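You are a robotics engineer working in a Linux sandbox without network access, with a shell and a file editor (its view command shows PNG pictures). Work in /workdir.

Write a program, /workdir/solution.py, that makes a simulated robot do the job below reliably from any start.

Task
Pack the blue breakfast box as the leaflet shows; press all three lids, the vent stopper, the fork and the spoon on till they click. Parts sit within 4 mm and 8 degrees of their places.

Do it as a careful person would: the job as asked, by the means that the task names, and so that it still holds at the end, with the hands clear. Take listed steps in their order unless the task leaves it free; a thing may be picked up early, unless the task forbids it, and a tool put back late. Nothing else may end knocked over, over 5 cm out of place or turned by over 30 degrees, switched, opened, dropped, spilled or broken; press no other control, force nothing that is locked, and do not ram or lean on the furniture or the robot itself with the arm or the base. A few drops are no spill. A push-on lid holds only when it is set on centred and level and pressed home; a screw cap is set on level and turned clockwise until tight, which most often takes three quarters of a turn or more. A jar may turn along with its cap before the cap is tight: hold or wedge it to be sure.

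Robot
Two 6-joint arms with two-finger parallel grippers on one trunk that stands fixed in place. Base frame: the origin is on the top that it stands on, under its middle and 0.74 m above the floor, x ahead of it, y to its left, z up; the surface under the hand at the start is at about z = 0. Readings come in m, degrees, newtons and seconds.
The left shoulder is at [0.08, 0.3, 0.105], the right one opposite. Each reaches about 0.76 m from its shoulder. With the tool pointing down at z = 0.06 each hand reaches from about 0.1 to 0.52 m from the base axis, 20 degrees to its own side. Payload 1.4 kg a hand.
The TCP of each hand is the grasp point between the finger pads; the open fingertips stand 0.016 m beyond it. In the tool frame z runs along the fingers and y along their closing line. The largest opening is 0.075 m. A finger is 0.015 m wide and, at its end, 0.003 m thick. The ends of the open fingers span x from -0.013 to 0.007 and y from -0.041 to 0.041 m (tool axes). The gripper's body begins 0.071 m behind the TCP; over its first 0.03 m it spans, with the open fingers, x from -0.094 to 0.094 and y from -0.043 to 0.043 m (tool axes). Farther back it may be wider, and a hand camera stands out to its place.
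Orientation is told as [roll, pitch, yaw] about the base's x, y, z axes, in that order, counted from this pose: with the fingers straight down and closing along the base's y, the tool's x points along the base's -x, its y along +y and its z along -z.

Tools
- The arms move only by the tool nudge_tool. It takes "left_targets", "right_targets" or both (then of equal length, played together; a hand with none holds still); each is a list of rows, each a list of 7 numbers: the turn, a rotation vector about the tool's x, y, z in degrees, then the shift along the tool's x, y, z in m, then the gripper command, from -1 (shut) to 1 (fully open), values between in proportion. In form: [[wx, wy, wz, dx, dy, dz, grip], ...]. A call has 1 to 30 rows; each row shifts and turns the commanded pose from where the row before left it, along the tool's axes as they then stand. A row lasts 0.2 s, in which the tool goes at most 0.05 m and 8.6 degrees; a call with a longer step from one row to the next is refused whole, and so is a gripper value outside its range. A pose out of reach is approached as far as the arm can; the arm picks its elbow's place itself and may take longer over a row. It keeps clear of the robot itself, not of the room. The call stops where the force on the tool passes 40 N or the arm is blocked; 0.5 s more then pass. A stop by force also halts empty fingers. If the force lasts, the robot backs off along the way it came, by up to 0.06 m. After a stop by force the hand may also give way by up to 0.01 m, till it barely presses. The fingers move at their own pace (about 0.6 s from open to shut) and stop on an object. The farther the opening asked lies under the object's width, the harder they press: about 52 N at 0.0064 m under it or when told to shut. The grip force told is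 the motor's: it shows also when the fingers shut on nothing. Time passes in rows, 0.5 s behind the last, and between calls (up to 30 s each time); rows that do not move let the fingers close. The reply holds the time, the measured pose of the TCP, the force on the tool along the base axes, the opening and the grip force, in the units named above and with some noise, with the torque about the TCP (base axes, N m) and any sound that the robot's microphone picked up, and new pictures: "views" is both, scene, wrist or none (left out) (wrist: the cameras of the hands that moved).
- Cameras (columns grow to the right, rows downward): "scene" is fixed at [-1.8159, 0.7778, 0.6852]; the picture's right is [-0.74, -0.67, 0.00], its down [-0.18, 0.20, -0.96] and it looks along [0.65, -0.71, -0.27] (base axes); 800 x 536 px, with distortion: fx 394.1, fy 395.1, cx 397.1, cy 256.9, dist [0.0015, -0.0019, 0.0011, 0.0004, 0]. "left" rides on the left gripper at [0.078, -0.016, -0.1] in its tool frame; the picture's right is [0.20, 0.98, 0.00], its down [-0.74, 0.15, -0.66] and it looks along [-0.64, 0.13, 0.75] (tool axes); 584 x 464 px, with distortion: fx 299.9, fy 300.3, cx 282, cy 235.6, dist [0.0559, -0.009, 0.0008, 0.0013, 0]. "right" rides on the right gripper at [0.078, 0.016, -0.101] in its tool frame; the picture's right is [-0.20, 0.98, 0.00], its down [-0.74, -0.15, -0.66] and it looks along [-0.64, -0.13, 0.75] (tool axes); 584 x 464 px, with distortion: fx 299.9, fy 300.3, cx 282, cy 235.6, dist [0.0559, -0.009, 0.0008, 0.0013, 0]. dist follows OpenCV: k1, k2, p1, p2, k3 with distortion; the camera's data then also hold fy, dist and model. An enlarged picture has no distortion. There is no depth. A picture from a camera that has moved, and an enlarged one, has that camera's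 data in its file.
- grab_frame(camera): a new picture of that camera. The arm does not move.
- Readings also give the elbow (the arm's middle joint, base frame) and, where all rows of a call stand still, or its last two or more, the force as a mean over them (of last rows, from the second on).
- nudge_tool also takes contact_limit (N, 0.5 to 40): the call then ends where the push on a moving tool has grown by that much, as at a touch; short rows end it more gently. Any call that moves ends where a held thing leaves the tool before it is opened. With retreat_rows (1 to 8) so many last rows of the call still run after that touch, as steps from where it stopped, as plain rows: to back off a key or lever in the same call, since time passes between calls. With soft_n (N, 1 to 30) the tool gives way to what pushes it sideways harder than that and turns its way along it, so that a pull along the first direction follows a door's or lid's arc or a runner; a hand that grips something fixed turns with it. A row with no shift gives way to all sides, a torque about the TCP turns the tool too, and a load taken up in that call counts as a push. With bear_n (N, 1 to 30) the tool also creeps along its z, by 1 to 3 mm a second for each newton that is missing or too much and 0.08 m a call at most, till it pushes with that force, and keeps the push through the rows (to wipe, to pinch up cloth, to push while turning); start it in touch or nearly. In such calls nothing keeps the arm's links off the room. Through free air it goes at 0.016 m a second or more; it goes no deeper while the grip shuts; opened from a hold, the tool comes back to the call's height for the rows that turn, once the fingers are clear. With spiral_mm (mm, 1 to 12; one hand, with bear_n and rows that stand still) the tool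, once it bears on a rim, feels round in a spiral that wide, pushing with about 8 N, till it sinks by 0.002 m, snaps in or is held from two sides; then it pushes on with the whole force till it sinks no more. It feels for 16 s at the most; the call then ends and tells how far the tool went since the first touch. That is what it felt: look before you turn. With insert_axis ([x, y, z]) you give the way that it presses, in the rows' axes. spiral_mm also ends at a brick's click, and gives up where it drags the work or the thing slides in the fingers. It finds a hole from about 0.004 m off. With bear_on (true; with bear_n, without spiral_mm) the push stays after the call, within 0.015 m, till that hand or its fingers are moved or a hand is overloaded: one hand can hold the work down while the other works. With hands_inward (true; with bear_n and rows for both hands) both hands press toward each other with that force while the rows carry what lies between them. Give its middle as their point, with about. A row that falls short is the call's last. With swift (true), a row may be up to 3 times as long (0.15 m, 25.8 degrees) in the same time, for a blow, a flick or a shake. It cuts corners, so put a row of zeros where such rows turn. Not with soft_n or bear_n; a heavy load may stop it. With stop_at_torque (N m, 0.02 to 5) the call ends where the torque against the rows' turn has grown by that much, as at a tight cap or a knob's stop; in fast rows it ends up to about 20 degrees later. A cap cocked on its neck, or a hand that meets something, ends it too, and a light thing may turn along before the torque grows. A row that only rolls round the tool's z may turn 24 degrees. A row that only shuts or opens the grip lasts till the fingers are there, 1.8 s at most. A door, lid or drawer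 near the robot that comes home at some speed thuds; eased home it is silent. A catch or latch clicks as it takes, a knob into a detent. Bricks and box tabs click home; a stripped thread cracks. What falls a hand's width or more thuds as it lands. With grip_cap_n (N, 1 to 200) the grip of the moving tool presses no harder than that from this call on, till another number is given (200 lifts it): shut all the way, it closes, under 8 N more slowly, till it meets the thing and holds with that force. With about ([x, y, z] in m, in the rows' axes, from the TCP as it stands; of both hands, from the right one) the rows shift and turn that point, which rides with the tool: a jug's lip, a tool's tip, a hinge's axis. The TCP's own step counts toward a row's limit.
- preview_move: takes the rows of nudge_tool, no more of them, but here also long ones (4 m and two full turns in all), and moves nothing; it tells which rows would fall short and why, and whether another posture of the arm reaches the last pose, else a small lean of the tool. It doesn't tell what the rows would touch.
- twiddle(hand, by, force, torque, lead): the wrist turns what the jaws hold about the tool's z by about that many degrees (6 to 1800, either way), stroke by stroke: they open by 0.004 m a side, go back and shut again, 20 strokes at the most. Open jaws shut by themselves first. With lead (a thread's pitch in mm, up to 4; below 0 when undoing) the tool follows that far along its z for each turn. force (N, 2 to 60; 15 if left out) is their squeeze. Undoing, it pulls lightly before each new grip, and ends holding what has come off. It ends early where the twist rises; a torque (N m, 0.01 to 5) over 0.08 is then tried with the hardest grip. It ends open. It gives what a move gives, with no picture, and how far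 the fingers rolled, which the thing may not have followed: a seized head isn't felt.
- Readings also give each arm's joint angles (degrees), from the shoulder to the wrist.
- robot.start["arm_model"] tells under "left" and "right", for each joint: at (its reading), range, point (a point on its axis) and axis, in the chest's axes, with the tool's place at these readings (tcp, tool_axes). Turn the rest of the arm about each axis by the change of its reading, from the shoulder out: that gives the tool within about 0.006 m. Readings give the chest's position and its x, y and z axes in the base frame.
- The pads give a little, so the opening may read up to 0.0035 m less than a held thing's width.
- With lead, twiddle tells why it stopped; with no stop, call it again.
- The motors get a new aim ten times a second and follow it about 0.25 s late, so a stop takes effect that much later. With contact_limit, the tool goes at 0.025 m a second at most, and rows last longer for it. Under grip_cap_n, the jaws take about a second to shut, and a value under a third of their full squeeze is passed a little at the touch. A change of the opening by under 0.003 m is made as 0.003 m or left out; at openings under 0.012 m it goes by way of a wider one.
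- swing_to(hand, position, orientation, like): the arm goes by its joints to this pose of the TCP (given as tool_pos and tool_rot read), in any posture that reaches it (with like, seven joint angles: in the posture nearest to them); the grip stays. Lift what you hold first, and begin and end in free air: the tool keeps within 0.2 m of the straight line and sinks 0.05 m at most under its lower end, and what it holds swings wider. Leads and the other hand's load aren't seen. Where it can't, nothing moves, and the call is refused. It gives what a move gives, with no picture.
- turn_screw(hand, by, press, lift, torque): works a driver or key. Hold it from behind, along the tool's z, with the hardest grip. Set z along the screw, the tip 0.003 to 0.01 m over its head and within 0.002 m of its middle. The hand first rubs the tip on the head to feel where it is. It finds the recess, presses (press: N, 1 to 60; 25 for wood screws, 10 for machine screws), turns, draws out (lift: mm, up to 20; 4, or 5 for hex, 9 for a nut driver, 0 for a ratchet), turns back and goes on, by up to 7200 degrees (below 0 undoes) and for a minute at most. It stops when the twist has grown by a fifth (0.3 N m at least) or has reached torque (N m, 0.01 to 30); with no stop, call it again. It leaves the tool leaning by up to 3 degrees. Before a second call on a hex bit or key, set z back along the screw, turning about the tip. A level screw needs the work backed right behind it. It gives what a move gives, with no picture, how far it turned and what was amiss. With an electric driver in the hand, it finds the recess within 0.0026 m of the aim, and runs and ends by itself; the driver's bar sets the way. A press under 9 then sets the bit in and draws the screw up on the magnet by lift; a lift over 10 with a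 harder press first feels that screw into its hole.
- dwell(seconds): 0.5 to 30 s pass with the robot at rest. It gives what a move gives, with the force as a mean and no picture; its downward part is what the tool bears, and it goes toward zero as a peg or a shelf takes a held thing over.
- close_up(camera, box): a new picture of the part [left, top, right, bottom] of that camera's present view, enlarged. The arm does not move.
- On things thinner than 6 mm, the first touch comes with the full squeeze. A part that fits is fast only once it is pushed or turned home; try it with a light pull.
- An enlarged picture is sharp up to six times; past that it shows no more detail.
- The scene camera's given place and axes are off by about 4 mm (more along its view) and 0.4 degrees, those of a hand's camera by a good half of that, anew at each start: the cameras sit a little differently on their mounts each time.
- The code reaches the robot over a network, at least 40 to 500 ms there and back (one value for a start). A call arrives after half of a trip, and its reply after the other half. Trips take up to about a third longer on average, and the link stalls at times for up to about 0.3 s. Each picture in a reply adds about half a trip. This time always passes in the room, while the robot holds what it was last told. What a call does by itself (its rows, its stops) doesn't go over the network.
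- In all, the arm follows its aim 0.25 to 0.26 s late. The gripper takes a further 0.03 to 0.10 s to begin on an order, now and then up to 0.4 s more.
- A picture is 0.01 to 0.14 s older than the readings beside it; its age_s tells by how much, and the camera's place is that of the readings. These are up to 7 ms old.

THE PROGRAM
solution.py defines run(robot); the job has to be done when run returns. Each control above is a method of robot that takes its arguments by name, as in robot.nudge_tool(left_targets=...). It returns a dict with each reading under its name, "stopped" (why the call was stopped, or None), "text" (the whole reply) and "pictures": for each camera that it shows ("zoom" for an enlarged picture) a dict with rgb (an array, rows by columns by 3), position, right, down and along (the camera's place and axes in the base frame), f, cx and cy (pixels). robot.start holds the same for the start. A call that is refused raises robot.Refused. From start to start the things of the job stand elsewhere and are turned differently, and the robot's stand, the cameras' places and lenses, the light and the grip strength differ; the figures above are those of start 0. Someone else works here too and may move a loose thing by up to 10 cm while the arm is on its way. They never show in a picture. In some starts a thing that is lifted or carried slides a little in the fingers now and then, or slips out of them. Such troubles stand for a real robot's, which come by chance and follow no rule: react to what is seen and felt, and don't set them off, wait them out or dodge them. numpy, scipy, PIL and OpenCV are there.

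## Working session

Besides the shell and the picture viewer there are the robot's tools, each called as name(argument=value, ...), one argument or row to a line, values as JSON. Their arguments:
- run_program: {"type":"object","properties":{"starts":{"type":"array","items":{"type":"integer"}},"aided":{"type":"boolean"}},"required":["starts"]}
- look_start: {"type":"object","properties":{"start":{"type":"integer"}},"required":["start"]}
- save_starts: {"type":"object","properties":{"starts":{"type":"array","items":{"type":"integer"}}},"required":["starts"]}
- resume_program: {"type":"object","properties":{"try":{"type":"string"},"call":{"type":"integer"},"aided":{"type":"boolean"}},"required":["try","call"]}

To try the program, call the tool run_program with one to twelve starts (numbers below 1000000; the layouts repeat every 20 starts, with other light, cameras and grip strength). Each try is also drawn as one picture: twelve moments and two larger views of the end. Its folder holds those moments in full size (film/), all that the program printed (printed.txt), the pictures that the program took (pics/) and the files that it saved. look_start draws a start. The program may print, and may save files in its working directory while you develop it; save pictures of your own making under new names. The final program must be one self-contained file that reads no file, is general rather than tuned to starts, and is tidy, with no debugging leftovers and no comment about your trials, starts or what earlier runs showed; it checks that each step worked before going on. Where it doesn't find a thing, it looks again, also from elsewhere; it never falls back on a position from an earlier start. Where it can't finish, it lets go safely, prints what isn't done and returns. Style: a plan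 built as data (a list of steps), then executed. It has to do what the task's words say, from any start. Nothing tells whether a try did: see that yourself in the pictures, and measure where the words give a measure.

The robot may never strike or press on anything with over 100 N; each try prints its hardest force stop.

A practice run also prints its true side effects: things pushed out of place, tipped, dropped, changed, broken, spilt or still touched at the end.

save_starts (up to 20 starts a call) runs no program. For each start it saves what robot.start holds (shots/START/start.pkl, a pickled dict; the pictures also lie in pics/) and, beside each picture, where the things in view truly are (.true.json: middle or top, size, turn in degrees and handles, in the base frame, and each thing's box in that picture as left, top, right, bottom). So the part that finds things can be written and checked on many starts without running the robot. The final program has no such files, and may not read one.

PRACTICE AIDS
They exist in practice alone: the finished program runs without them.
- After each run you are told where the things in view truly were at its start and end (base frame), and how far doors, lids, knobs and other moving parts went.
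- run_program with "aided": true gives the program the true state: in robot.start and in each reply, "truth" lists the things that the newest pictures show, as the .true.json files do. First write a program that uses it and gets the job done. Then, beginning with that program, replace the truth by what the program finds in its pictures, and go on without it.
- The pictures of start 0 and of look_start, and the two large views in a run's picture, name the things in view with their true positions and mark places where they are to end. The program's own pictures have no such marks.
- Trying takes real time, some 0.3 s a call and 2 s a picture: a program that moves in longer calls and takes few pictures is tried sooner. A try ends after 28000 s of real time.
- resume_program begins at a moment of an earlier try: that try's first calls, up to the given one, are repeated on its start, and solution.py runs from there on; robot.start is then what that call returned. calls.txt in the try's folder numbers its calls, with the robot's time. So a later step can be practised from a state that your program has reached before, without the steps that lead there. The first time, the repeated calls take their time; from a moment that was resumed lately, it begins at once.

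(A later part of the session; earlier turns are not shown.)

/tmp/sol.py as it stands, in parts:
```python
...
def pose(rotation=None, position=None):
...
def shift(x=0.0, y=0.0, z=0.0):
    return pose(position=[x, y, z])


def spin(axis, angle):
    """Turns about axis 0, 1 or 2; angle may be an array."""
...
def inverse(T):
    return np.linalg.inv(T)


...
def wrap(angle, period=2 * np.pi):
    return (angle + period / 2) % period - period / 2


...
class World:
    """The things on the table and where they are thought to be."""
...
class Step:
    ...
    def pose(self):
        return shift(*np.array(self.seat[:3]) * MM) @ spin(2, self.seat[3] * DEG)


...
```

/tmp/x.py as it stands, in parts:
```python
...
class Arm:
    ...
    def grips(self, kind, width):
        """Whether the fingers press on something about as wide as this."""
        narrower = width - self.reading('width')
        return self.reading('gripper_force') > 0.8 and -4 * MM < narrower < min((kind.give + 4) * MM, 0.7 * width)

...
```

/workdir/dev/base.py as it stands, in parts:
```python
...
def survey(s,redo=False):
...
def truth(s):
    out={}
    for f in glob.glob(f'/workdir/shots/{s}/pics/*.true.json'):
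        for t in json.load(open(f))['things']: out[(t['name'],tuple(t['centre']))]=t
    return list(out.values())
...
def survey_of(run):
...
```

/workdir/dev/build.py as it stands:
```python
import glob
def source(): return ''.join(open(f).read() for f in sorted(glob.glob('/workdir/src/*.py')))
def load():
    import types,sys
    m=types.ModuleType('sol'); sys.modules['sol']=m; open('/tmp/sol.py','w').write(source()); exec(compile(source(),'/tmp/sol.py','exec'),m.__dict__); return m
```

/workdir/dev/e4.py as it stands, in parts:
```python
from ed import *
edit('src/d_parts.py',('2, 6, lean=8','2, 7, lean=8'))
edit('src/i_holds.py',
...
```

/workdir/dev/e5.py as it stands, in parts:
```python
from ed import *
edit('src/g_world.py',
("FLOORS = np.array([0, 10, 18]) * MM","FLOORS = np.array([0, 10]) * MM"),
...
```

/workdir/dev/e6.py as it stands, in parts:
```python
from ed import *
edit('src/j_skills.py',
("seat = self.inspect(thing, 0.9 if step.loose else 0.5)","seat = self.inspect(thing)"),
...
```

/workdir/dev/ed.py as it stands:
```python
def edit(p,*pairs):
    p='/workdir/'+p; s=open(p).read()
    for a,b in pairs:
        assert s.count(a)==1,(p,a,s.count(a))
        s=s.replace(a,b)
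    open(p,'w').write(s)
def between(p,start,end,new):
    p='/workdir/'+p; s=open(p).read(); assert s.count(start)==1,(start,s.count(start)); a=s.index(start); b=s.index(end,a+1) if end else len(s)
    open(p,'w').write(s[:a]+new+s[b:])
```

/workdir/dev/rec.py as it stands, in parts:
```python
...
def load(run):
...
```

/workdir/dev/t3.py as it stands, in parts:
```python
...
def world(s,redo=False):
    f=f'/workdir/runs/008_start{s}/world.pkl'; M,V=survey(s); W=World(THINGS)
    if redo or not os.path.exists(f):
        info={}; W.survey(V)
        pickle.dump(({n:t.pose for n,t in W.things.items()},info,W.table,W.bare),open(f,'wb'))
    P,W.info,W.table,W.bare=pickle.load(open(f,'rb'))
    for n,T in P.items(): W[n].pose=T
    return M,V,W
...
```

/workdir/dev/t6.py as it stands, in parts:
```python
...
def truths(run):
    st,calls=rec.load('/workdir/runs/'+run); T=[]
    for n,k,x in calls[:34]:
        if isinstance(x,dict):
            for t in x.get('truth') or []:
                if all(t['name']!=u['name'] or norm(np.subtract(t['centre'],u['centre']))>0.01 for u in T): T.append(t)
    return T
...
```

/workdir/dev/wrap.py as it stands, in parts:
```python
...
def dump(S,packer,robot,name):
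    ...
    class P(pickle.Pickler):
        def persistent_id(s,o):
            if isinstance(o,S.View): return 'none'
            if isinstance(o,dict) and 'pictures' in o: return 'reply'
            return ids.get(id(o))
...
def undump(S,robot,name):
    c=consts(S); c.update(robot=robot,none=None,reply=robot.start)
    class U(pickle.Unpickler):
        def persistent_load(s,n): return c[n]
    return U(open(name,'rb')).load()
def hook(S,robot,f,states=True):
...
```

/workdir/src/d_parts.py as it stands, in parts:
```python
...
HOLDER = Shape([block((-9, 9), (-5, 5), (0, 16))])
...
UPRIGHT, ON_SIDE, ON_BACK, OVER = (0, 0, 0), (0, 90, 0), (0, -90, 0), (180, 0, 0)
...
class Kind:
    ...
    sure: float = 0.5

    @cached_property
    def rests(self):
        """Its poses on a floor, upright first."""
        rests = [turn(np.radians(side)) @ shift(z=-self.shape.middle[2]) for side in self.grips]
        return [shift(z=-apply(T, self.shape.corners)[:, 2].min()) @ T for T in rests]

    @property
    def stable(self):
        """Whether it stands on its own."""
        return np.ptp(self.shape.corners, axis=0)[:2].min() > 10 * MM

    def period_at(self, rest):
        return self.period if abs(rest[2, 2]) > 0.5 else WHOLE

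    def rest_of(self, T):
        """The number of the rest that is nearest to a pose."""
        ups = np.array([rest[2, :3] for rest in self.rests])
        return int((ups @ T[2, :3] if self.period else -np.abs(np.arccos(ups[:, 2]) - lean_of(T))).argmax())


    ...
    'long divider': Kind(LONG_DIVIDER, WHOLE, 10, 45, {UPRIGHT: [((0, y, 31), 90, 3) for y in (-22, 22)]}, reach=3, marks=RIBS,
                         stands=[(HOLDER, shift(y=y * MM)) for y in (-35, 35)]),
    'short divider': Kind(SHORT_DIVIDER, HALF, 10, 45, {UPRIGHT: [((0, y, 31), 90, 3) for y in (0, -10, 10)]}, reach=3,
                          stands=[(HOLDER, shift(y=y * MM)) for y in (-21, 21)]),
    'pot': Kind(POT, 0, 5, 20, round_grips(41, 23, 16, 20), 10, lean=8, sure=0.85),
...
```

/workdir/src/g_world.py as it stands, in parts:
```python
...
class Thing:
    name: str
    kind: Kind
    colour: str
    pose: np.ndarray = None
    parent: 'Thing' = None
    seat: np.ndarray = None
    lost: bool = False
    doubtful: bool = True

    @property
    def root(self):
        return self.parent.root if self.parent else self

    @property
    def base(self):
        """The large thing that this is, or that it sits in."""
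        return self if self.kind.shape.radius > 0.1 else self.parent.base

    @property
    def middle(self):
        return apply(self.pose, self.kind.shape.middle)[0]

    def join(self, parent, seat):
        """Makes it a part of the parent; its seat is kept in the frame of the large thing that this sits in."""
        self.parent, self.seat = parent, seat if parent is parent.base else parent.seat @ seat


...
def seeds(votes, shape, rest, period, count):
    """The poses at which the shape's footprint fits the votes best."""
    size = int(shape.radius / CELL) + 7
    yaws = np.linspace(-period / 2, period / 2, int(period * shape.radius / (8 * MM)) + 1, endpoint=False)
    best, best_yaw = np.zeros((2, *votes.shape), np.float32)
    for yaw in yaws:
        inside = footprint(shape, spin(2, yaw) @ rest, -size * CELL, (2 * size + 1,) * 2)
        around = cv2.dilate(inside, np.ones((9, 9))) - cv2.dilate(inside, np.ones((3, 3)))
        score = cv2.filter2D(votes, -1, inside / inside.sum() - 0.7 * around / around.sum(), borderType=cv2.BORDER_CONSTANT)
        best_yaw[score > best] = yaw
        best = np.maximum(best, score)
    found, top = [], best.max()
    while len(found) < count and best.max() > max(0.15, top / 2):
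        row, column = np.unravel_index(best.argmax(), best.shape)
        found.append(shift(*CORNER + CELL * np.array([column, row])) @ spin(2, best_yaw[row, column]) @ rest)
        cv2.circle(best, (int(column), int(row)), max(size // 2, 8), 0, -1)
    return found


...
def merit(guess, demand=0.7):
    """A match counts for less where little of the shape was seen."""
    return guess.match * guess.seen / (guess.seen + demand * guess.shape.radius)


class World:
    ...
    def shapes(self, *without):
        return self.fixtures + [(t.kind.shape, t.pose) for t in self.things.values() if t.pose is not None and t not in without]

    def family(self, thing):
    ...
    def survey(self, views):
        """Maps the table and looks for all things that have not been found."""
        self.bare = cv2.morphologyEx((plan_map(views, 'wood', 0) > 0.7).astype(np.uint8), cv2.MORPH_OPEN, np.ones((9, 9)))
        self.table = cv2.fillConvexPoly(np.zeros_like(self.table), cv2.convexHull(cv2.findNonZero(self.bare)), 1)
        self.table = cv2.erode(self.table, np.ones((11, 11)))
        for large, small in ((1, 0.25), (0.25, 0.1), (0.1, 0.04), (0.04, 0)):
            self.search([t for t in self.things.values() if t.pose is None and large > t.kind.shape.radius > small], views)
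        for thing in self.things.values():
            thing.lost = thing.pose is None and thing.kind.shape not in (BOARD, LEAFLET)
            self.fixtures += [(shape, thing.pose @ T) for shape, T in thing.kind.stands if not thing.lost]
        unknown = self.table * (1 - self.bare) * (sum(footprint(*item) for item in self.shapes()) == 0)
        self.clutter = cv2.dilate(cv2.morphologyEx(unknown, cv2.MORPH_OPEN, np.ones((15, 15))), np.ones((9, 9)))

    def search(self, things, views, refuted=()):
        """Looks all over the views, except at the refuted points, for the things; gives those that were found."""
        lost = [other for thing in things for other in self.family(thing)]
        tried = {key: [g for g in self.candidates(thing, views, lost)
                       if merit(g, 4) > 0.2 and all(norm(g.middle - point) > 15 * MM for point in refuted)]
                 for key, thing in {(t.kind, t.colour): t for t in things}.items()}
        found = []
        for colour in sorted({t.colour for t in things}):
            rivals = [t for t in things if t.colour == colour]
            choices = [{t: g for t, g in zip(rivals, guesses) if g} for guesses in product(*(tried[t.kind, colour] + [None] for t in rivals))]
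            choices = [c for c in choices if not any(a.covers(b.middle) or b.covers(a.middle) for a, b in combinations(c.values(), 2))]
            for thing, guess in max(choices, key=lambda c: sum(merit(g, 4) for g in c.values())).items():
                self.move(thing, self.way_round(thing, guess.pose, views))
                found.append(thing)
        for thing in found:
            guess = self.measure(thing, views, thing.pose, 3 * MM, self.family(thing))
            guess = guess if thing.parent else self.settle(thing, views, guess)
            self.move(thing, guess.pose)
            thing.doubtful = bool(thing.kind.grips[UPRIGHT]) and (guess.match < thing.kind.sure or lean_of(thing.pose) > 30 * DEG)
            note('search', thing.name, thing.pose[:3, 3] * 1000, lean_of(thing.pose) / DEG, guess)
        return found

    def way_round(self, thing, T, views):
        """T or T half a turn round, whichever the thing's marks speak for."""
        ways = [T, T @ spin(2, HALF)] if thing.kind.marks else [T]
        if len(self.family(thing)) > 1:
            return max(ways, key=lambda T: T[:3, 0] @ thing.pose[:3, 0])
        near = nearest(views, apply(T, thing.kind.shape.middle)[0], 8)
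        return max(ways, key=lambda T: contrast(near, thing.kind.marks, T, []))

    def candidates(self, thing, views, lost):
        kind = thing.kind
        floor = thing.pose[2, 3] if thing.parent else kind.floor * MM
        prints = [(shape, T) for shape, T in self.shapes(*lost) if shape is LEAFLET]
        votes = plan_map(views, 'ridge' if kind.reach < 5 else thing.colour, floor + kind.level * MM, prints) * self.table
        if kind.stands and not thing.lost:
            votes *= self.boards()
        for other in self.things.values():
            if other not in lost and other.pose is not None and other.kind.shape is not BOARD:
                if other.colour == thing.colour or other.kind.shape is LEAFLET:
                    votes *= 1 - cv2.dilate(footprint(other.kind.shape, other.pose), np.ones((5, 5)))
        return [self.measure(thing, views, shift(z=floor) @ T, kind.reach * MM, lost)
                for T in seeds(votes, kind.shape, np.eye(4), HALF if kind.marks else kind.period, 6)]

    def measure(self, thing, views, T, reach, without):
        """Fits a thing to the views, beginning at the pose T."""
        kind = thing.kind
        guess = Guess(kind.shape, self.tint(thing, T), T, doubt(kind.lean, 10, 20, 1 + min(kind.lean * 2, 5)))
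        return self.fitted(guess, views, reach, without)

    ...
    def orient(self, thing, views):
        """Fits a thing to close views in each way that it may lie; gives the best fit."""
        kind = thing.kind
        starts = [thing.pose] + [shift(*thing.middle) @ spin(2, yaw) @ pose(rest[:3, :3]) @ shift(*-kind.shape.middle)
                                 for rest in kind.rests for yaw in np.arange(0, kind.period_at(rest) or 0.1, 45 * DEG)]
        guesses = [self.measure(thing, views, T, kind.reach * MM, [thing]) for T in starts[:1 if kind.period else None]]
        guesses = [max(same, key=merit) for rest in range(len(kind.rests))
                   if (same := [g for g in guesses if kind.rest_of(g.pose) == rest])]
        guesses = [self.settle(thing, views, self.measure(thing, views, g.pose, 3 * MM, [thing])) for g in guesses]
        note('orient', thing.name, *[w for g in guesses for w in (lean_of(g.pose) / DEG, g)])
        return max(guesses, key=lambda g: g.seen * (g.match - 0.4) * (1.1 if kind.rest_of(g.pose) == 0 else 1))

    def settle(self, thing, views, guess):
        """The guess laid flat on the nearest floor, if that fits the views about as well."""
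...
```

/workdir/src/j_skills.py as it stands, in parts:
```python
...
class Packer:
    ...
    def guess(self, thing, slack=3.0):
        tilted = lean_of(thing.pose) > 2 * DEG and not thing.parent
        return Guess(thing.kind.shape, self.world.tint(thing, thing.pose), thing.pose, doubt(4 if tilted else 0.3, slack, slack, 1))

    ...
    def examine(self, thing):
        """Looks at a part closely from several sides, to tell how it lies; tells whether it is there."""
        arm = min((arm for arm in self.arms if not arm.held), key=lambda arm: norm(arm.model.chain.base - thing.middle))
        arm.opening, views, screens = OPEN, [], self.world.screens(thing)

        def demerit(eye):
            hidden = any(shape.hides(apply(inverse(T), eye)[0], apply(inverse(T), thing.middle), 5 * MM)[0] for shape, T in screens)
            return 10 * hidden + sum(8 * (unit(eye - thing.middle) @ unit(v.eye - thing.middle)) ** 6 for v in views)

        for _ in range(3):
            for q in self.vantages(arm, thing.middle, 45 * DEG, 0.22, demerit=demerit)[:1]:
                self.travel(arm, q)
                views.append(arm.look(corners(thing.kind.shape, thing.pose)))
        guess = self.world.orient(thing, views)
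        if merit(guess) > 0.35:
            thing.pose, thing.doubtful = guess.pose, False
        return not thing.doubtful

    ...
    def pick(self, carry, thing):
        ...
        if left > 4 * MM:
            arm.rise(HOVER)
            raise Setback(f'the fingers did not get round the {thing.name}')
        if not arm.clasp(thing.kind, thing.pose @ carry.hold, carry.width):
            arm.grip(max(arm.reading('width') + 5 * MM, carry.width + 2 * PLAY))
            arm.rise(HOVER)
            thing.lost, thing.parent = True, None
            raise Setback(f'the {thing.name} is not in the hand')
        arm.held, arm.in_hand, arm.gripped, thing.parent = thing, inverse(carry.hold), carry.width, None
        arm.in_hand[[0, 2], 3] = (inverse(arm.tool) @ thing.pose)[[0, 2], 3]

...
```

```bash
cd /workdir; cat > dev/slim.py <<'EOF'
"""slim.py PREFIX...: keeps only the survey pictures of runs"""
import sys,glob,os,shutil
for pre in sys.argv[1:]:
    for run in glob.glob('/workdir/runs/'+pre+'*'):
        fs=sorted(glob.glob(run+'/pics/*_zoom.png'),key=lambda f:int(f.split('/')[-1].split('_')[0]))
        for f in fs[17:]:
            os.remove(f)
            for g in glob.glob(f[:-4]+'.*'): os.remove(g)
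        shutil.rmtree(run+'/film',ignore_errors=True)
EOF
du -sh runs/057_start60 runs/057_start60/*|sort -h|tail -4; ls -d runs/*/calls.pkl | sed 's/runs.//;s/.calls.pkl//' | tr '\n' ' '
./py - <<'EOF'
from ed import *
edit('src/g_world.py',
("best.max() > max(0.15, top / 2):","best.max() > max(0.12, top / 3):"),
("key=lambda c: sum(merit(g, 4) for g in c.values())","key=lambda c: sum(merit(g, 4) ** 2 for g in c.values())"),
("HALF if kind.marks else kind.period, 6)]","HALF if kind.marks else kind.period, 6 if kind.stable else 10)]"))
EOF
```

```text
505M	runs/057_start60
008_start0 008_start1 008_start10 008_start13 008_start15 008_start2 008_start3 008_start4 008_start5 008_start6 008_start8 008_start9 009_start13 009_start2 010_start13 010_start2 011_start0 011_start2 011_start8 012_start0 012_start8 013_start0 013_start8 014_start0 014_start8 015_start0 016_start1 016_start2 016_start3 016_start4 016_start5 016_start6 018_start10 018_start11 018_start12 018_start13 018_start6 018_start7 018_start8 018_start9 019_start6 020_start14 020_start16 020_start17 020_start18 020_start19 020_start9 021_start1 022_start18 023_start14 024_start3 025_start18 026_start14 027_start3 028_start21 028_start26 028_start34 028_start35 028_start36 028_start38 040_start41 040_start43 040_start46 040_start54 040_start55 040_start58 041_start60 041_start62 041_start64 041_start65 041_start67 041_start68 041_start69 041_start70 041_start71 041_start72 041_start73 041_start77 057_start60 057_start64 057_start68 057_start69 057_start77 057_start80 057_start81 057_start82 057_start83 057_start85 057_start86 057_start87 062_start86 064_start106 
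```

```bash
cd /workdir; du -sh runs/057_start60/* | sort -h | tail -5; ls -la runs/057_start60/state_* | head -3; cat > dev/slim.py <<'EOF'
"""slim.py PREFIX...: keeps only the survey pictures of runs"""
import sys,glob,os,shutil
for pre in sys.argv[1:]:
    for run in glob.glob('/workdir/runs/'+pre+'*'):
        fs=sorted(glob.glob(run+'/pics/*_zoom.png'),key=lambda f:int(f.split('/')[-1].split('_')[0]))
        for f in fs[17:]:
            for g in glob.glob(f[:-4]+'.*'): os.remove(g)
        for f in glob.glob(run+'/state_*.pkl'): os.remove(f)
        shutil.rmtree(run+'/film',ignore_errors=True)
EOF
./py slim.py 00 01 02 03 040; du -sh runs
L=$(ls -d runs/{016,018,020,028,040,041,057,064}*/calls.pkl | sed 's/runs.//;s/.calls.pkl//' | awk -F_start '!s[$2]++'); echo $L | wc -w; echo $L > dev/surveys.txt
(echo $L | tr ' ' '\n' | awk 'NR%2' | xargs ./py t6.py > /tmp/s1.txt 2>&1 &) ; echo $L | tr ' ' '\n' | awk 'NR%2==0' | timeout 560 xargs ./py t6.py > /tmp/s2.txt 2>&1; cat /tmp/s1.txt /tmp/s2.txt
```

```text
34M	runs/057_start60/state_397.pkl
34M	runs/057_start60/state_437.pkl
34M	runs/057_start60/state_473.pkl
34M	runs/057_start60/state_93.pkl
49M	runs/057_start60/pics
-rw-r--r-- 1 agent agent 34766462 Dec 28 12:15 runs/057_start60/state_124.pkl
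-rw-r--r-- 1 agent agent 34766615 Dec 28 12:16 runs/057_start60/state_153.pkl
-rw-r--r-- 1 agent agent 34766788 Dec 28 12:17 runs/057_start60/state_188.pkl
13G	runs
50
start1 bx:79j29 bld:77j27 ldr:59j36 sdr:59j40 fsh:60 ssh:65 rpt:76 rpld:76 gpt:36!!t90/12 gpld:81 sr:76 fk:70 sn:74 12s
start3 bx:79j28 bld:77 ldr:64j38 sdr:54j35 fsh:64 ssh:49 rpt:57 rpld:70 gpt:41!!t90/7 gpld:85 sr:84 fk:47 sn:68 11s
start5 bx:79j31 bld:69j26 ldr:46j35 sdr:53j35 fsh:70 ssh:68 rpt:63 rpld:70 gpt:64 gpld:81 sr:82 fk:49 sn:63 12s
start10 bx:79j25 bld:63j24 ldr:53j32 sdr:52j35 fsh:73 ssh:64 rpt:65 rpld:77 gpt:66 gpld:77 sr:73 fk:67 sn:70 12s
start12 bx:79j31 bld:80j27 ldr:53j36 sdr:65j42 fsh:66 ssh:60 rpt:72 rpld:65 gpt:58 gpld:77 sr:83 fk:69 sn:76 11s
start7 bx:80j25 bld:72j21 ldr:45j44 sdr:64j39 fsh:67 ssh:55 rpt:68 rpld:76 gpt:76 gpld:67 sr:75 fk:72 sn:75j22 12s
start9 bx:78j32 bld:77j28 ldr:57j36 sdr:50j33 fsh:63 ssh:67 rpt:69 rpld:75 gpt:79 gpld:82 sr:84 fk:68 sn:66 12s
start16 bx:77j32 bld:65j20 ldr:65j39 sdr:59j35 fsh:58 ssh:58 rpt:62 rpld:80 gpt:81 gpld:82 sr:73 fk:69 sn:69 12s
start18 bx:78j29 bld:65j27 ldr:44j35 sdr:46j31 fsh:69 ssh:56 rpt:62 rpld:81 gpt:68 gpld:79 sr:69!!t92/18 fk:62 sn:61 12s
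start21 bx:79j29 bld:60 ldr:56j32 sdr:51j32 fsh:62 ssh:47 rpt:70 rpld:73 gpt:34!!t90/13 gpld:79 sr:85 fk:67 sn:73 13s
start34 bx:79j26 bld:78j26 ldr:71j42 sdr:67j46 fsh:69 ssh:69j26 rpt:62 rpld:53 gpt:68 gpld:81 sr:60 fk:52 sn:61 11s
start36 bx:76j39 bld:68j23 ldr:59j40 sdr:56j39 fsh:69 ssh:70 rpt:62 rpld:76 gpt:81 gpld:83 sr:64 fk:64 sn:63 11s
start41 bx:79j28 bld:75 ldr:52j33 sdr:48j35 fsh:63 ssh:45 rpt:70 rpld:75 gpt:34!!t90/13 gpld:82 sr:82 fk:68 sn:74 13s
start46 bx:69j21 bld:77j24 ldr:37j21 sdr:28 fsh:68 ssh:67 rpt:73 rpld:45 gpt:61 gpld:55 sr:84 fk:78j22 sn:79 12s
start55 bx:78j30 bld:82j34 ldr:54j39 sdr:66j34 fsh:63 ssh:63 rpt:71 rpld:77 gpt:73 gpld:79 sr:74!!t92/21 fk:73 sn:75 14s
start60 bx:79j32 bld:81j30 ldr:56j34 sdr:45j33 fsh:70 ssh:50 rpt:60 rpld:80 gpt:65 gpld:79 sr:71 fk:67 sn:66 14s
start64 bx:79j29 bld:77j27 ldr:34j37 sdr:55j41 fsh:48 ssh:42!!t0/11 rpt:46 rpld:65 gpt:69 gpld:64 sr:81 fk:74 sn:75j21 15s
start67 bx:80j26 bld:78j25 ldr:52j44 sdr:61j35 fsh:73 ssh:61 rpt:72 rpld:75 gpt:79 gpld:69 sr:81 fk:76 sn:76j20 14s
start69 bx:79j34 bld:74j29 ldr:55j34 sdr:62j33 fsh:62 ssh:66 rpt:70 rpld:78 gpt:80 gpld:84 sr:79 fk:68 sn:67 13s
start71 bx:78j31 bld:76j25 ldr:56j39 sdr:61j48 fsh:69 ssh:63 rpt:57 rpld:83 gpt:78 gpld:82 sr:84 fk:66 sn:69 15s
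start73 bx:75j29 bld:78j27 ldr:48j32 sdr:44j27 fsh:45 ssh:31 rpt:61 rpld:41 gpt:57 gpld:36 sr:80 fk:78j20 sn:79 13s
start80 bx:79j33 bld:78j28 ldr:60j32 sdr:45j34 fsh:70 ssh:63 rpt:63 rpld:81 gpt:71 gpld:82 sr:52 fk:56 sn:48 14s
start82 bx:79j31 bld:76j26 ldr:66j39 sdr:56j36 fsh:67 ssh:73 rpt:63 rpld:78 gpt:74 gpld:83 sr:73 fk:62 sn:67 14s
start85 bx:79j32 bld:74j26 ldr:57j37 sdr:54j35 fsh:72 ssh:66 rpt:57 rpld:63 gpt:63 gpld:81 sr:82 fk:42 sn:65 13s
start2 bx:79j30 bld:73j24 ldr:49j28 sdr:47j32 fsh:65 ssh:65 rpt:65 rpld:82 gpt:68 gpld:81 sr:50 fk:36 sn:67 12s
start4 bx:79j29 bld:81j24 ldr:50j47 sdr:69j38 fsh:67 ssh:73j23 rpt:74 rpld:65 gpt:77 gpld:67 sr:78 fk:75 sn:77j20 11s
start6 bx:69j28 bld:78j24 ldr:55j35 sdr:62j36 fsh:63 ssh:66 rpt:73 rpld:80 gpt:57 gpld:78 sr:81 fk:75j21 sn:82 12s
start11 bx:78j29 bld:77j24 ldr:64j38 sdr:53j38 fsh:54 ssh:54 rpt:55 rpld:76 gpt:75 gpld:83 sr:70 fk:58 sn:63 12s
start13 bx:74j32 bld:73j26 ldr:65j41 sdr:47j44 fsh:57 ssh:52 rpt:79 rpld:74 gpt:74 gpld:76 sr:80 fk:78 sn:81 12s
start8 bx:77j29 bld:67j26 ldr:52j31 sdr:48j30 fsh:61 ssh:55 rpt:72 rpld:82 gpt:81 gpld:78 sr:84 fk:55 sn:64 12s
start14 bx:79j24 bld:79j27 ldr:69j40 sdr:65j37 fsh:70 ssh:70j22 rpt:57 rpld:53 gpt:70 gpld:82 sr:59 fk:51 sn:53 11s
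start17 bx:79j33 bld:82j22 ldr:66j38 sdr:62j32 fsh:66 ssh:69 rpt:69 rpld:78 gpt:57 gpld:82 sr:75 fk:53 sn:64j23 12s
start19 bx:76j27 bld:71j26 ldr:52j33 sdr:51j35 fsh:58 ssh:57 rpt:63 rpld:71 gpt:55 gpld:82 sr:80 fk:56 sn:64 12s
start26 bx:68j21 bld:81j24 ldr:69j44 sdr:63j58 fsh:69 ssh:63 rpt:72 rpld:80 gpt:59 gpld:79 sr:69 fk:75 sn:77 11s
start35 bx:78j33 bld:75 ldr:35j33 sdr:44j29 fsh:69 ssh:50 rpt:72 rpld:79 gpt:74 gpld:78 sr:74!!t92/18 fk:70 sn:74 12s
start38 bx:78j27 bld:74j26 ldr:66j36 sdr:63j36 fsh:74 ssh:70 rpt:65 rpld:82 gpt:70 gpld:85 sr:69!!t92/19 fk:61 sn:65 12s
start43 bx:79j30 bld:80j26 ldr:71j35 sdr:59j33 fsh:77 ssh:62 rpt:52 rpld:69 gpt:41!!t90/7 gpld:84 sr:83 fk:48 sn:67 11s
start54 bx:80j26 bld:76j26 ldr:63j41 sdr:59j32 fsh:68 ssh:69j22 rpt:54 rpld:49 gpt:69 gpld:81 sr:67 fk:54 sn:63 12s
start58 bx:76j27 bld:75j24 ldr:63j38 sdr:61j37 fsh:74 ssh:68 rpt:64 rpld:82 gpt:68 gpld:84 sr:55!!t92/0 fk:63 sn:61 15s
start62 bx:79j31 bld:72j26 ldr:64j32 sdr:55j37 fsh:59 ssh:52 rpt:64 rpld:80 gpt:66 gpld:83 sr:65 fk:60 sn:66 14s
start65 bx:79j31 bld:77j28 ldr:64j39 sdr:65j38 fsh:63 ssh:54 rpt:65 rpld:75 gpt:63 gpld:83 sr:82 fk:46 sn:63 15s
start68 bx:77j30 bld:73j21 ldr:65j39 sdr:56j38 fsh:65 ssh:67 rpt:74 rpld:82 gpt:80 gpld:80 sr:83 fk:54j20 sn:64 15s
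start70 bx:80j29 bld:62j23 ldr:50j33 sdr:53j36 fsh:64 ssh:68 rpt:68 rpld:80 gpt:69 gpld:74 sr:79 fk:66 sn:70 14s
start72 bx:78j30 bld:67j24 ldr:54j40 sdr:56j39 fsh:69 ssh:67 rpt:71 rpld:61 gpt:46 gpld:79 sr:83 fk:73 sn:76 13s
start77 bx:79j35 bld:79j23 ldr:62j35 sdr:54j30 fsh:70 ssh:49 rpt:68 rpld:78 gpt:59 gpld:82 sr:78 fk:57 sn:68j22 14s
start81 bx:79j28 bld:73j20 ldr:53j33 sdr:57j34 fsh:64 ssh:64 rpt:71 rpld:77 gpt:36!!t90/13 gpld:81 sr:86 fk:70 sn:74 13s
start83 bx:79j27 bld:76j21 ldr:66j41 sdr:55j35 fsh:77 ssh:61 rpt:55 rpld:69 gpt:41!!t90/7 gpld:81 sr:85 fk:52 sn:65 13s
start86 bx:65 bld:78j26 ldr:27j36 sdr:52 fsh:58 ssh:52 rpt:73 rpld:39 gpt:60 gpld:60 sr:81 fk:80 sn:80 13s
start106 bx:69j27 bld:80j25 ldr:62j37 sdr:61j31 fsh:68 ssh:60 rpt:73 rpld:82 gpt:59 gpld:83 sr:31 fk:40j20 sn:74 14s
```

```bash
cd /workdir; cat > dev/t9.py <<'EOF'
"""Divider candidates of recorded surveys against the truth."""
from base import *
from t6 import truths
for run in sys.argv[1:]:
    W,V=survey_of(run); TT={t['name']:np.array(t['centre']) for t in truths(run)}; J={}
    c0=S.World.candidates
    def cand(s,t,views,lost):
        g=c0(s,t,views,lost); J[t.name]=g; return g
    S.World.candidates=cand; W.survey(V); S.World.candidates=c0
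    off=W['box'].middle-TT['blue breakfast box']
    print(run,'offset',off*1000,'boards z',[round(W[n].pose[2,3]*1000,1) for n in('one board','other board')])
    for n in ('long divider','short divider'):
        print(' ',n,'->',(W[n].middle-TT[n]-off)*1000,W[n].doubtful)
        for g in sorted(J[n],key=lambda g:-merit(g,4))[:4]: print('     ',((g.middle-TT[n]-off)*1000).round(),'m%.2f s%.0f %.2f'%(g.match,g.seen*1000,merit(g,4)))
EOF
./py t9.py 057_start86 040_start46 > /tmp/a.txt & ./py t9.py 041_start64 028_start35 028_start26; wait; cat /tmp/a.txt
```

```text
041_start64 offset [15.3 -2.8 -0.6] boards z [np.float64(-0.5), np.float64(0.8)]
  long divider -> [-0.5 -1.3  0.4] False
      [-128.   -0.   -3.] m0.59 s735 0.44
      [-84.  -1.  -2.] m0.54 s585 0.38
      [ 0. -1. -0.] m0.58 s384 0.35
      [-168.    0.   -3.] m0.47 s712 0.35
  short divider -> [ 1.8 -0.3 -4.1] False
      [ 2. -0. -3.] m0.74 s501 0.55
      [28. -1. -3.] m0.56 s486 0.42
      [123.  -1.   1.] m0.59 s387 0.42
      [-34.   0.  -3.] m0.46 s456 0.34
028_start35 offset [-2.6 -0.9 -0.7] boards z [np.float64(-0.7), np.float64(-0.4)]
  long divider -> [ 0.4 -0.9  0.5] False
      [ 0. -1.  0.] m0.58 s381 0.35
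      [-82.  -2.  -0.] m0.45 s698 0.33
      [-167.   -1.   -0.] m0.45 s634 0.33
      [-39.  -1.   1.] m0.43 s636 0.31
  short divider -> [ 1.  -0.8  0.3] False
      [123.  -1.   1.] m0.70 s313 0.45
      [ 1. -1. -1.] m0.61 s476 0.45
      [156.  -1.   0.] m0.60 s269 0.37
      [33. -2. -1.] m0.41 s490 0.31
028_start26 offset [16.4 -0.4 -0.5] boards z [np.float64(-0.5), np.float64(-0.7)]
  long divider -> [ 2.  -0.5 -0.3] False
      [ 2. -1. -2.] m0.92 s707 0.68
      [-33.   4.  -2.] m0.63 s640 0.46
      [-119.    1.   -1.] m0.60 s686 0.44
      [-150.    1.   -1.] m0.55 s674 0.40
  short divider -> [2.3 1.2 0. ] False
      [ 2.  1. -1.] m0.85 s495 0.64
      [125.  -0.  -2.] m0.82 s468 0.60
      [170.  -1.  -2.] m0.76 s563 0.59
      [30.  1. -1.] m0.52 s468 0.38
057_start86 offset [17.6 -2.6 -1. ] boards z [np.float64(-2.1), np.float64(-0.8)]
  long divider -> [ 2.6 -1.8  0.6] True
      [-119.    8.   -1.] m0.51 s676 0.37
      [ 0. -6.  8.] m0.40 s699 0.29
      [-167.    9.    3.] m0.38 s592 0.27
      [-78.   9.   3.] m0.36 s582 0.25
  short divider -> [3.  8.6 0.5] False
      [ 3.  8. -1.] m0.71 s490 0.53
      [-29.   9.  -1.] m0.42 s414 0.30
      [164.  -6.   8.] m0.38 s550 0.29
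      [131.  -5.   7.] m0.36 s483 0.27
040_start46 offset [18.1 -1.8 -0.8] boards z [np.float64(-6.1), np.float64(-0.6)]
  long divider -> [ 1.8 -2.1  0.4] False
      [-0. -4.  7.] m0.35 s686 0.25
      [40. -6.  9.] m0.29 s764 0.22
      [-122.    7.    1.] m0.26 s687 0.19
      [-77.  -1.   5.] m0.28 s526 0.19
  short divider -> [-0.5  7.3  0.6] True
      [124.  -3.   4.] m0.39 s448 0.29
      [-1.  7.  1.] m0.37 s503 0.28
      [157.  -5.   6.] m0.28 s539 0.22
      [-31.   8.   1.] m0.29 s422 0.21
```

```bash
cd /workdir; for f in runs/{016,018,019,020,021,022,023,024,025,026,027,028,040,041,057}_*/log.txt; do awk -v r=$(basename $(dirname $f)) '/ STEP /{s=$3" "$4" "$5} /hand is empty/{printf "%s: DROP %s (%s); ", r, s, $1} / find /{printf "%s: find %s %s %s in %s; ", r,$3,$4,$5, s; }  END{}' $f | sed 's/  */ /g' | awk 'NF{print}' | cut -c1-260; done; ls -d runs/{016,018,019,020,021,022,023,024,025,026,027,028,040,041,057}_* | wc -l
```

```text
016_start1: find green pot in green pot ; 
016_start2: find red pot in red pot ; 
016_start3: find green pot in green pot ; 
016_start4: find box in short divider ; 016_start4: find box in short divider ; 016_start4: find box in short divider ; 016_start4: find box in short divider ; 
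018_start10: find red pot lid in red pot lid; 
018_start13: DROP red pot (#101/36); 018_start13: find red pot in red pot ; 
018_start6: DROP first sandwich (#225/72); 018_start6: find first sandwich in first sandwich ; 018_start6: find first sandwich in first sandwich ; 018_start6: find first sandwich in first sandwich ; 018_start6: find first sandwich in first sandwich ; 018_start
018_start8: find green pot lid in green pot lid; 
018_start9: DROP green pot lid (#234/67); 018_start9: find green pot lid in green pot lid; 
019_start6: DROP first sandwich (#9/2); 019_start6: find first sandwich in first sandwich ; 019_start6: find first sandwich in first sandwich ; 019_start6: find first sandwich in first sandwich ; 019_start6: DROP first sandwich (#50/14); 019_start6: find first
020_start14: DROP second sandwich (#319/92); 020_start14: find second sandwich in second sandwich ; 
028_start21: find second sandwich in second sandwich ; 028_start21: find second sandwich in second sandwich ; 
028_start34: DROP second sandwich (#320/91); 028_start34: find second sandwich in second sandwich ; 028_start34: find second sandwich in second sandwich ; 
028_start38: find first sandwich in first sandwich ; 
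040_start43: DROP green pot (#166/53); 040_start43: find green pot in green pot ; 040_start43: DROP green pot (#218/67); 040_start43: find green pot in green pot ; 040_start43: DROP second sandwich (#458/131); 040_start43: find second sandwich in second sandwi
040_start46: find green pot lid in green pot lid; 040_start46: DROP second sandwich (#319/103); 040_start46: find second sandwich in second sandwich ; 040_start46: DROP second sandwich (#342/110); 040_start46: find second sandwich in second sandwich ; 
041_start60: find red pot in red pot ; 
041_start62: find red pot in red pot ; 041_start62: DROP first sandwich (#262/80); 041_start62: find first sandwich in first sandwich ; 
041_start64: DROP first sandwich (#635/91); 041_start64: find first sandwich in first sandwich ; 041_start64: DROP second sandwich (#711/112); 041_start64: find second sandwich in second sandwich ; 
041_start65: find red pot lid in red pot lid; 
041_start69: find green pot lid in green pot lid; 
041_start70: find green pot in green pot ; 
041_start71: DROP first sandwich (#285/82); 041_start71: find first sandwich in first sandwich ; 
041_start72: find red pot lid in red pot lid; 
041_start77: DROP second sandwich (#308/86); 041_start77: find second sandwich in second sandwich ; 
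057_start60: find second sandwich in second sandwich ; 
057_start68: find green pot lid in green pot lid; 
057_start77: find red pot in red pot ; 
057_start86: find red pot in red pot ; 057_start86: find first sandwich in first sandwich ; 057_start86: find first sandwich in first sandwich ; 057_start86: DROP second sandwich (#372/116); 057_start86: find second sandwich in second sandwich ; 057_start86: f
64
```

```bash
cd /workdir; ./py - <<'EOF'
from ed import *
edit('src/g_world.py',
("""    lost: bool = False
    doubtful: bool = True
""","""    lost: bool = False
    doubtful: bool = True
    taken: bool = False
"""),
("""    def join(self, parent, seat):""","""    @property
    def stands(self):
        \"\"\"The fixtures that it rests in, until it is first taken.\"\"\"
        return [(shape, self.pose @ T) for shape, T in self.kind.stands if not self.taken]

    def join(self, parent, seat):"""),
("""        return self.fixtures + [(t.kind.shape, t.pose) for t in self.things.values() if t.pose is not None and t not in without]
""","""        placed = [t for t in self.things.values() if t.pose is not None]
        return sum((t.stands for t in placed), self.fixtures) + [(t.kind.shape, t.pose) for t in placed if t not in without]

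    def take(self, thing):
        \"\"\"Parts a thing from what it rests in.\"\"\"
        self.fixtures += thing.stands
        thing.taken, thing.parent = True, None
"""),
("""            self.fixtures += [(shape, thing.pose @ T) for shape, T in thing.kind.stands if not thing.lost]
""",""),
("""        starts = [thing.pose] + [shift(*thing.middle) @ spin(2, yaw) @ pose(rest[:3, :3]) @ shift(*-kind.shape.middle)
                                 for rest in kind.rests for yaw in np.arange(0, kind.period_at(rest) or 0.1, 45 * DEG)]
        guesses = [self.measure(thing, views, T, kind.reach * MM, [thing]) for T in starts[:1 if kind.period else None]]
        guesses = [max(same, key=merit) for rest in range(len(kind.rests))
                   if (same := [g for g in guesses if kind.rest_of(g.pose) == rest])]
        guesses = [self.settle(thing, views, self.measure(thing, views, g.pose, 3 * MM, [thing])) for g in guesses]
""","""        starts, unsure = [thing.pose], [t for t in self.things.values() if t is thing or t.doubtful and t.kind.grips[UPRIGHT]]
        if not kind.stable:
            starts += [thing.pose @ shift(y=y * MM) for y in range(-180, 181, 8)]
        elif not kind.period:
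            starts += [shift(*thing.middle) @ spin(2, yaw) @ pose(rest[:3, :3]) @ shift(*-kind.shape.middle)
                       for rest in kind.rests for yaw in np.arange(0, kind.period_at(rest) or 0.1, 45 * DEG)]
        guesses = [self.measure(thing, views, T, kind.reach * MM, unsure) for T in starts]
        guesses = [max(same, key=merit) for rest in range(len(kind.rests))
                   if (same := [g for g in guesses if kind.rest_of(g.pose) == rest])]
        guesses = [self.settle(thing, views, self.measure(thing, views, g.pose, 3 * MM, unsure)) for g in guesses]
"""))
edit('src/j_skills.py',
("""            thing.pose, thing.doubtful = guess.pose, False
""","""            thing.pose, thing.doubtful = self.world.way_round(thing, guess.pose, views), False
"""),
("""        arm.held, arm.in_hand, arm.gripped, thing.parent = thing, inverse(carry.hold), carry.width, None
""","""        self.world.take(thing)
        arm.held, arm.in_hand, arm.gripped = thing, inverse(carry.hold), carry.width
"""))
edit('src/d_parts.py',
("stands=[(HOLDER, shift(y=y * MM)) for y in (-35, 35)])","stands=[(HOLDER, shift(y=y * MM)) for y in (-35, 35)], sure=1)"),
("stands=[(HOLDER, shift(y=y * MM)) for y in (-21, 21)])","stands=[(HOLDER, shift(y=y * MM)) for y in (-21, 21)], sure=1)"))
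edit('dev/wrap.py',
("if isinstance(o,S.View): return 'none'","if isinstance(o,S.View): return 'none'\n            if isinstance(o,tuple) and len(o)==2 and isinstance(o[1],np.ndarray) and o[1].size>1e5 and o[1].ndim==3: return 'none'"),
("    return U(open(name,'rb')).load()","    out=U(open(name,'rb')).load()\n    for a in out[0].arms:\n        if a.__dict__.get('stances',0) is None: del a.__dict__['stances']\n    return out"))
EOF
grep -n "settle(self" -A14 src/g_world.py | head -5; cat sm; cat dev/sm.py 2>/dev/null | head -40
```

```text
257:    def settle(self, thing, views, guess):
258-        """The guess laid flat on the nearest floor, if that fits the views about as well."""
259-        kind, shape = thing.kind, thing.kind.shape
260-        rest = kind.rests[kind.rest_of(guess.pose)]
261-        axis = 0 if abs(rest[2, 2]) > 0.5 else 2
#!/bin/bash
# sm run... : setbacks, and the worst true offset at the last check of each part
for r in "$@"; do r=$(basename $r); echo "== $r $(cat /workdir/runs/$r/printed.txt)"; P="setback|found|Error|relay|pressed False|Stopped" W=100 /workdir/nl $r | tail -n +2 | sed -E "s/carry //; s/setback //; s/'//g; s/\/[0-9]+ / /" | tr '\n' ';'; echo
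/workdir/py - <<PY
import re,numpy as np
S={'long divider':(22.1,0),'short divider':(57.5,0),'red pot':(58,-30.5),'green pot':(58,30.5),'red pot lid':(58,-30.5),'green pot lid':(58,30.5),'first sandwich':(-37.5,-27),'second sandwich':(-37.5,27),'stopper':(74,0),'fork':(0,-43),'spoon':(0,43)}
out={}
for l in open('/workdir/runs/$r/log.txt'):
    if ' STEP ' in l: s=l.split(' STEP ')[1].strip()
    m=re.search(r'seated.*true\((\S+) (\S+)',l)
    if m: out.setdefault(s,[]).append('%.1f'%np.hypot(float(m[1])-S[s][0],float(m[2])-S[s][1]))
print('  ',' '.join(''.join(w[0] for w in k.split())+':'+'>'.join(v) for k,v in out.items()))
PY
done
```

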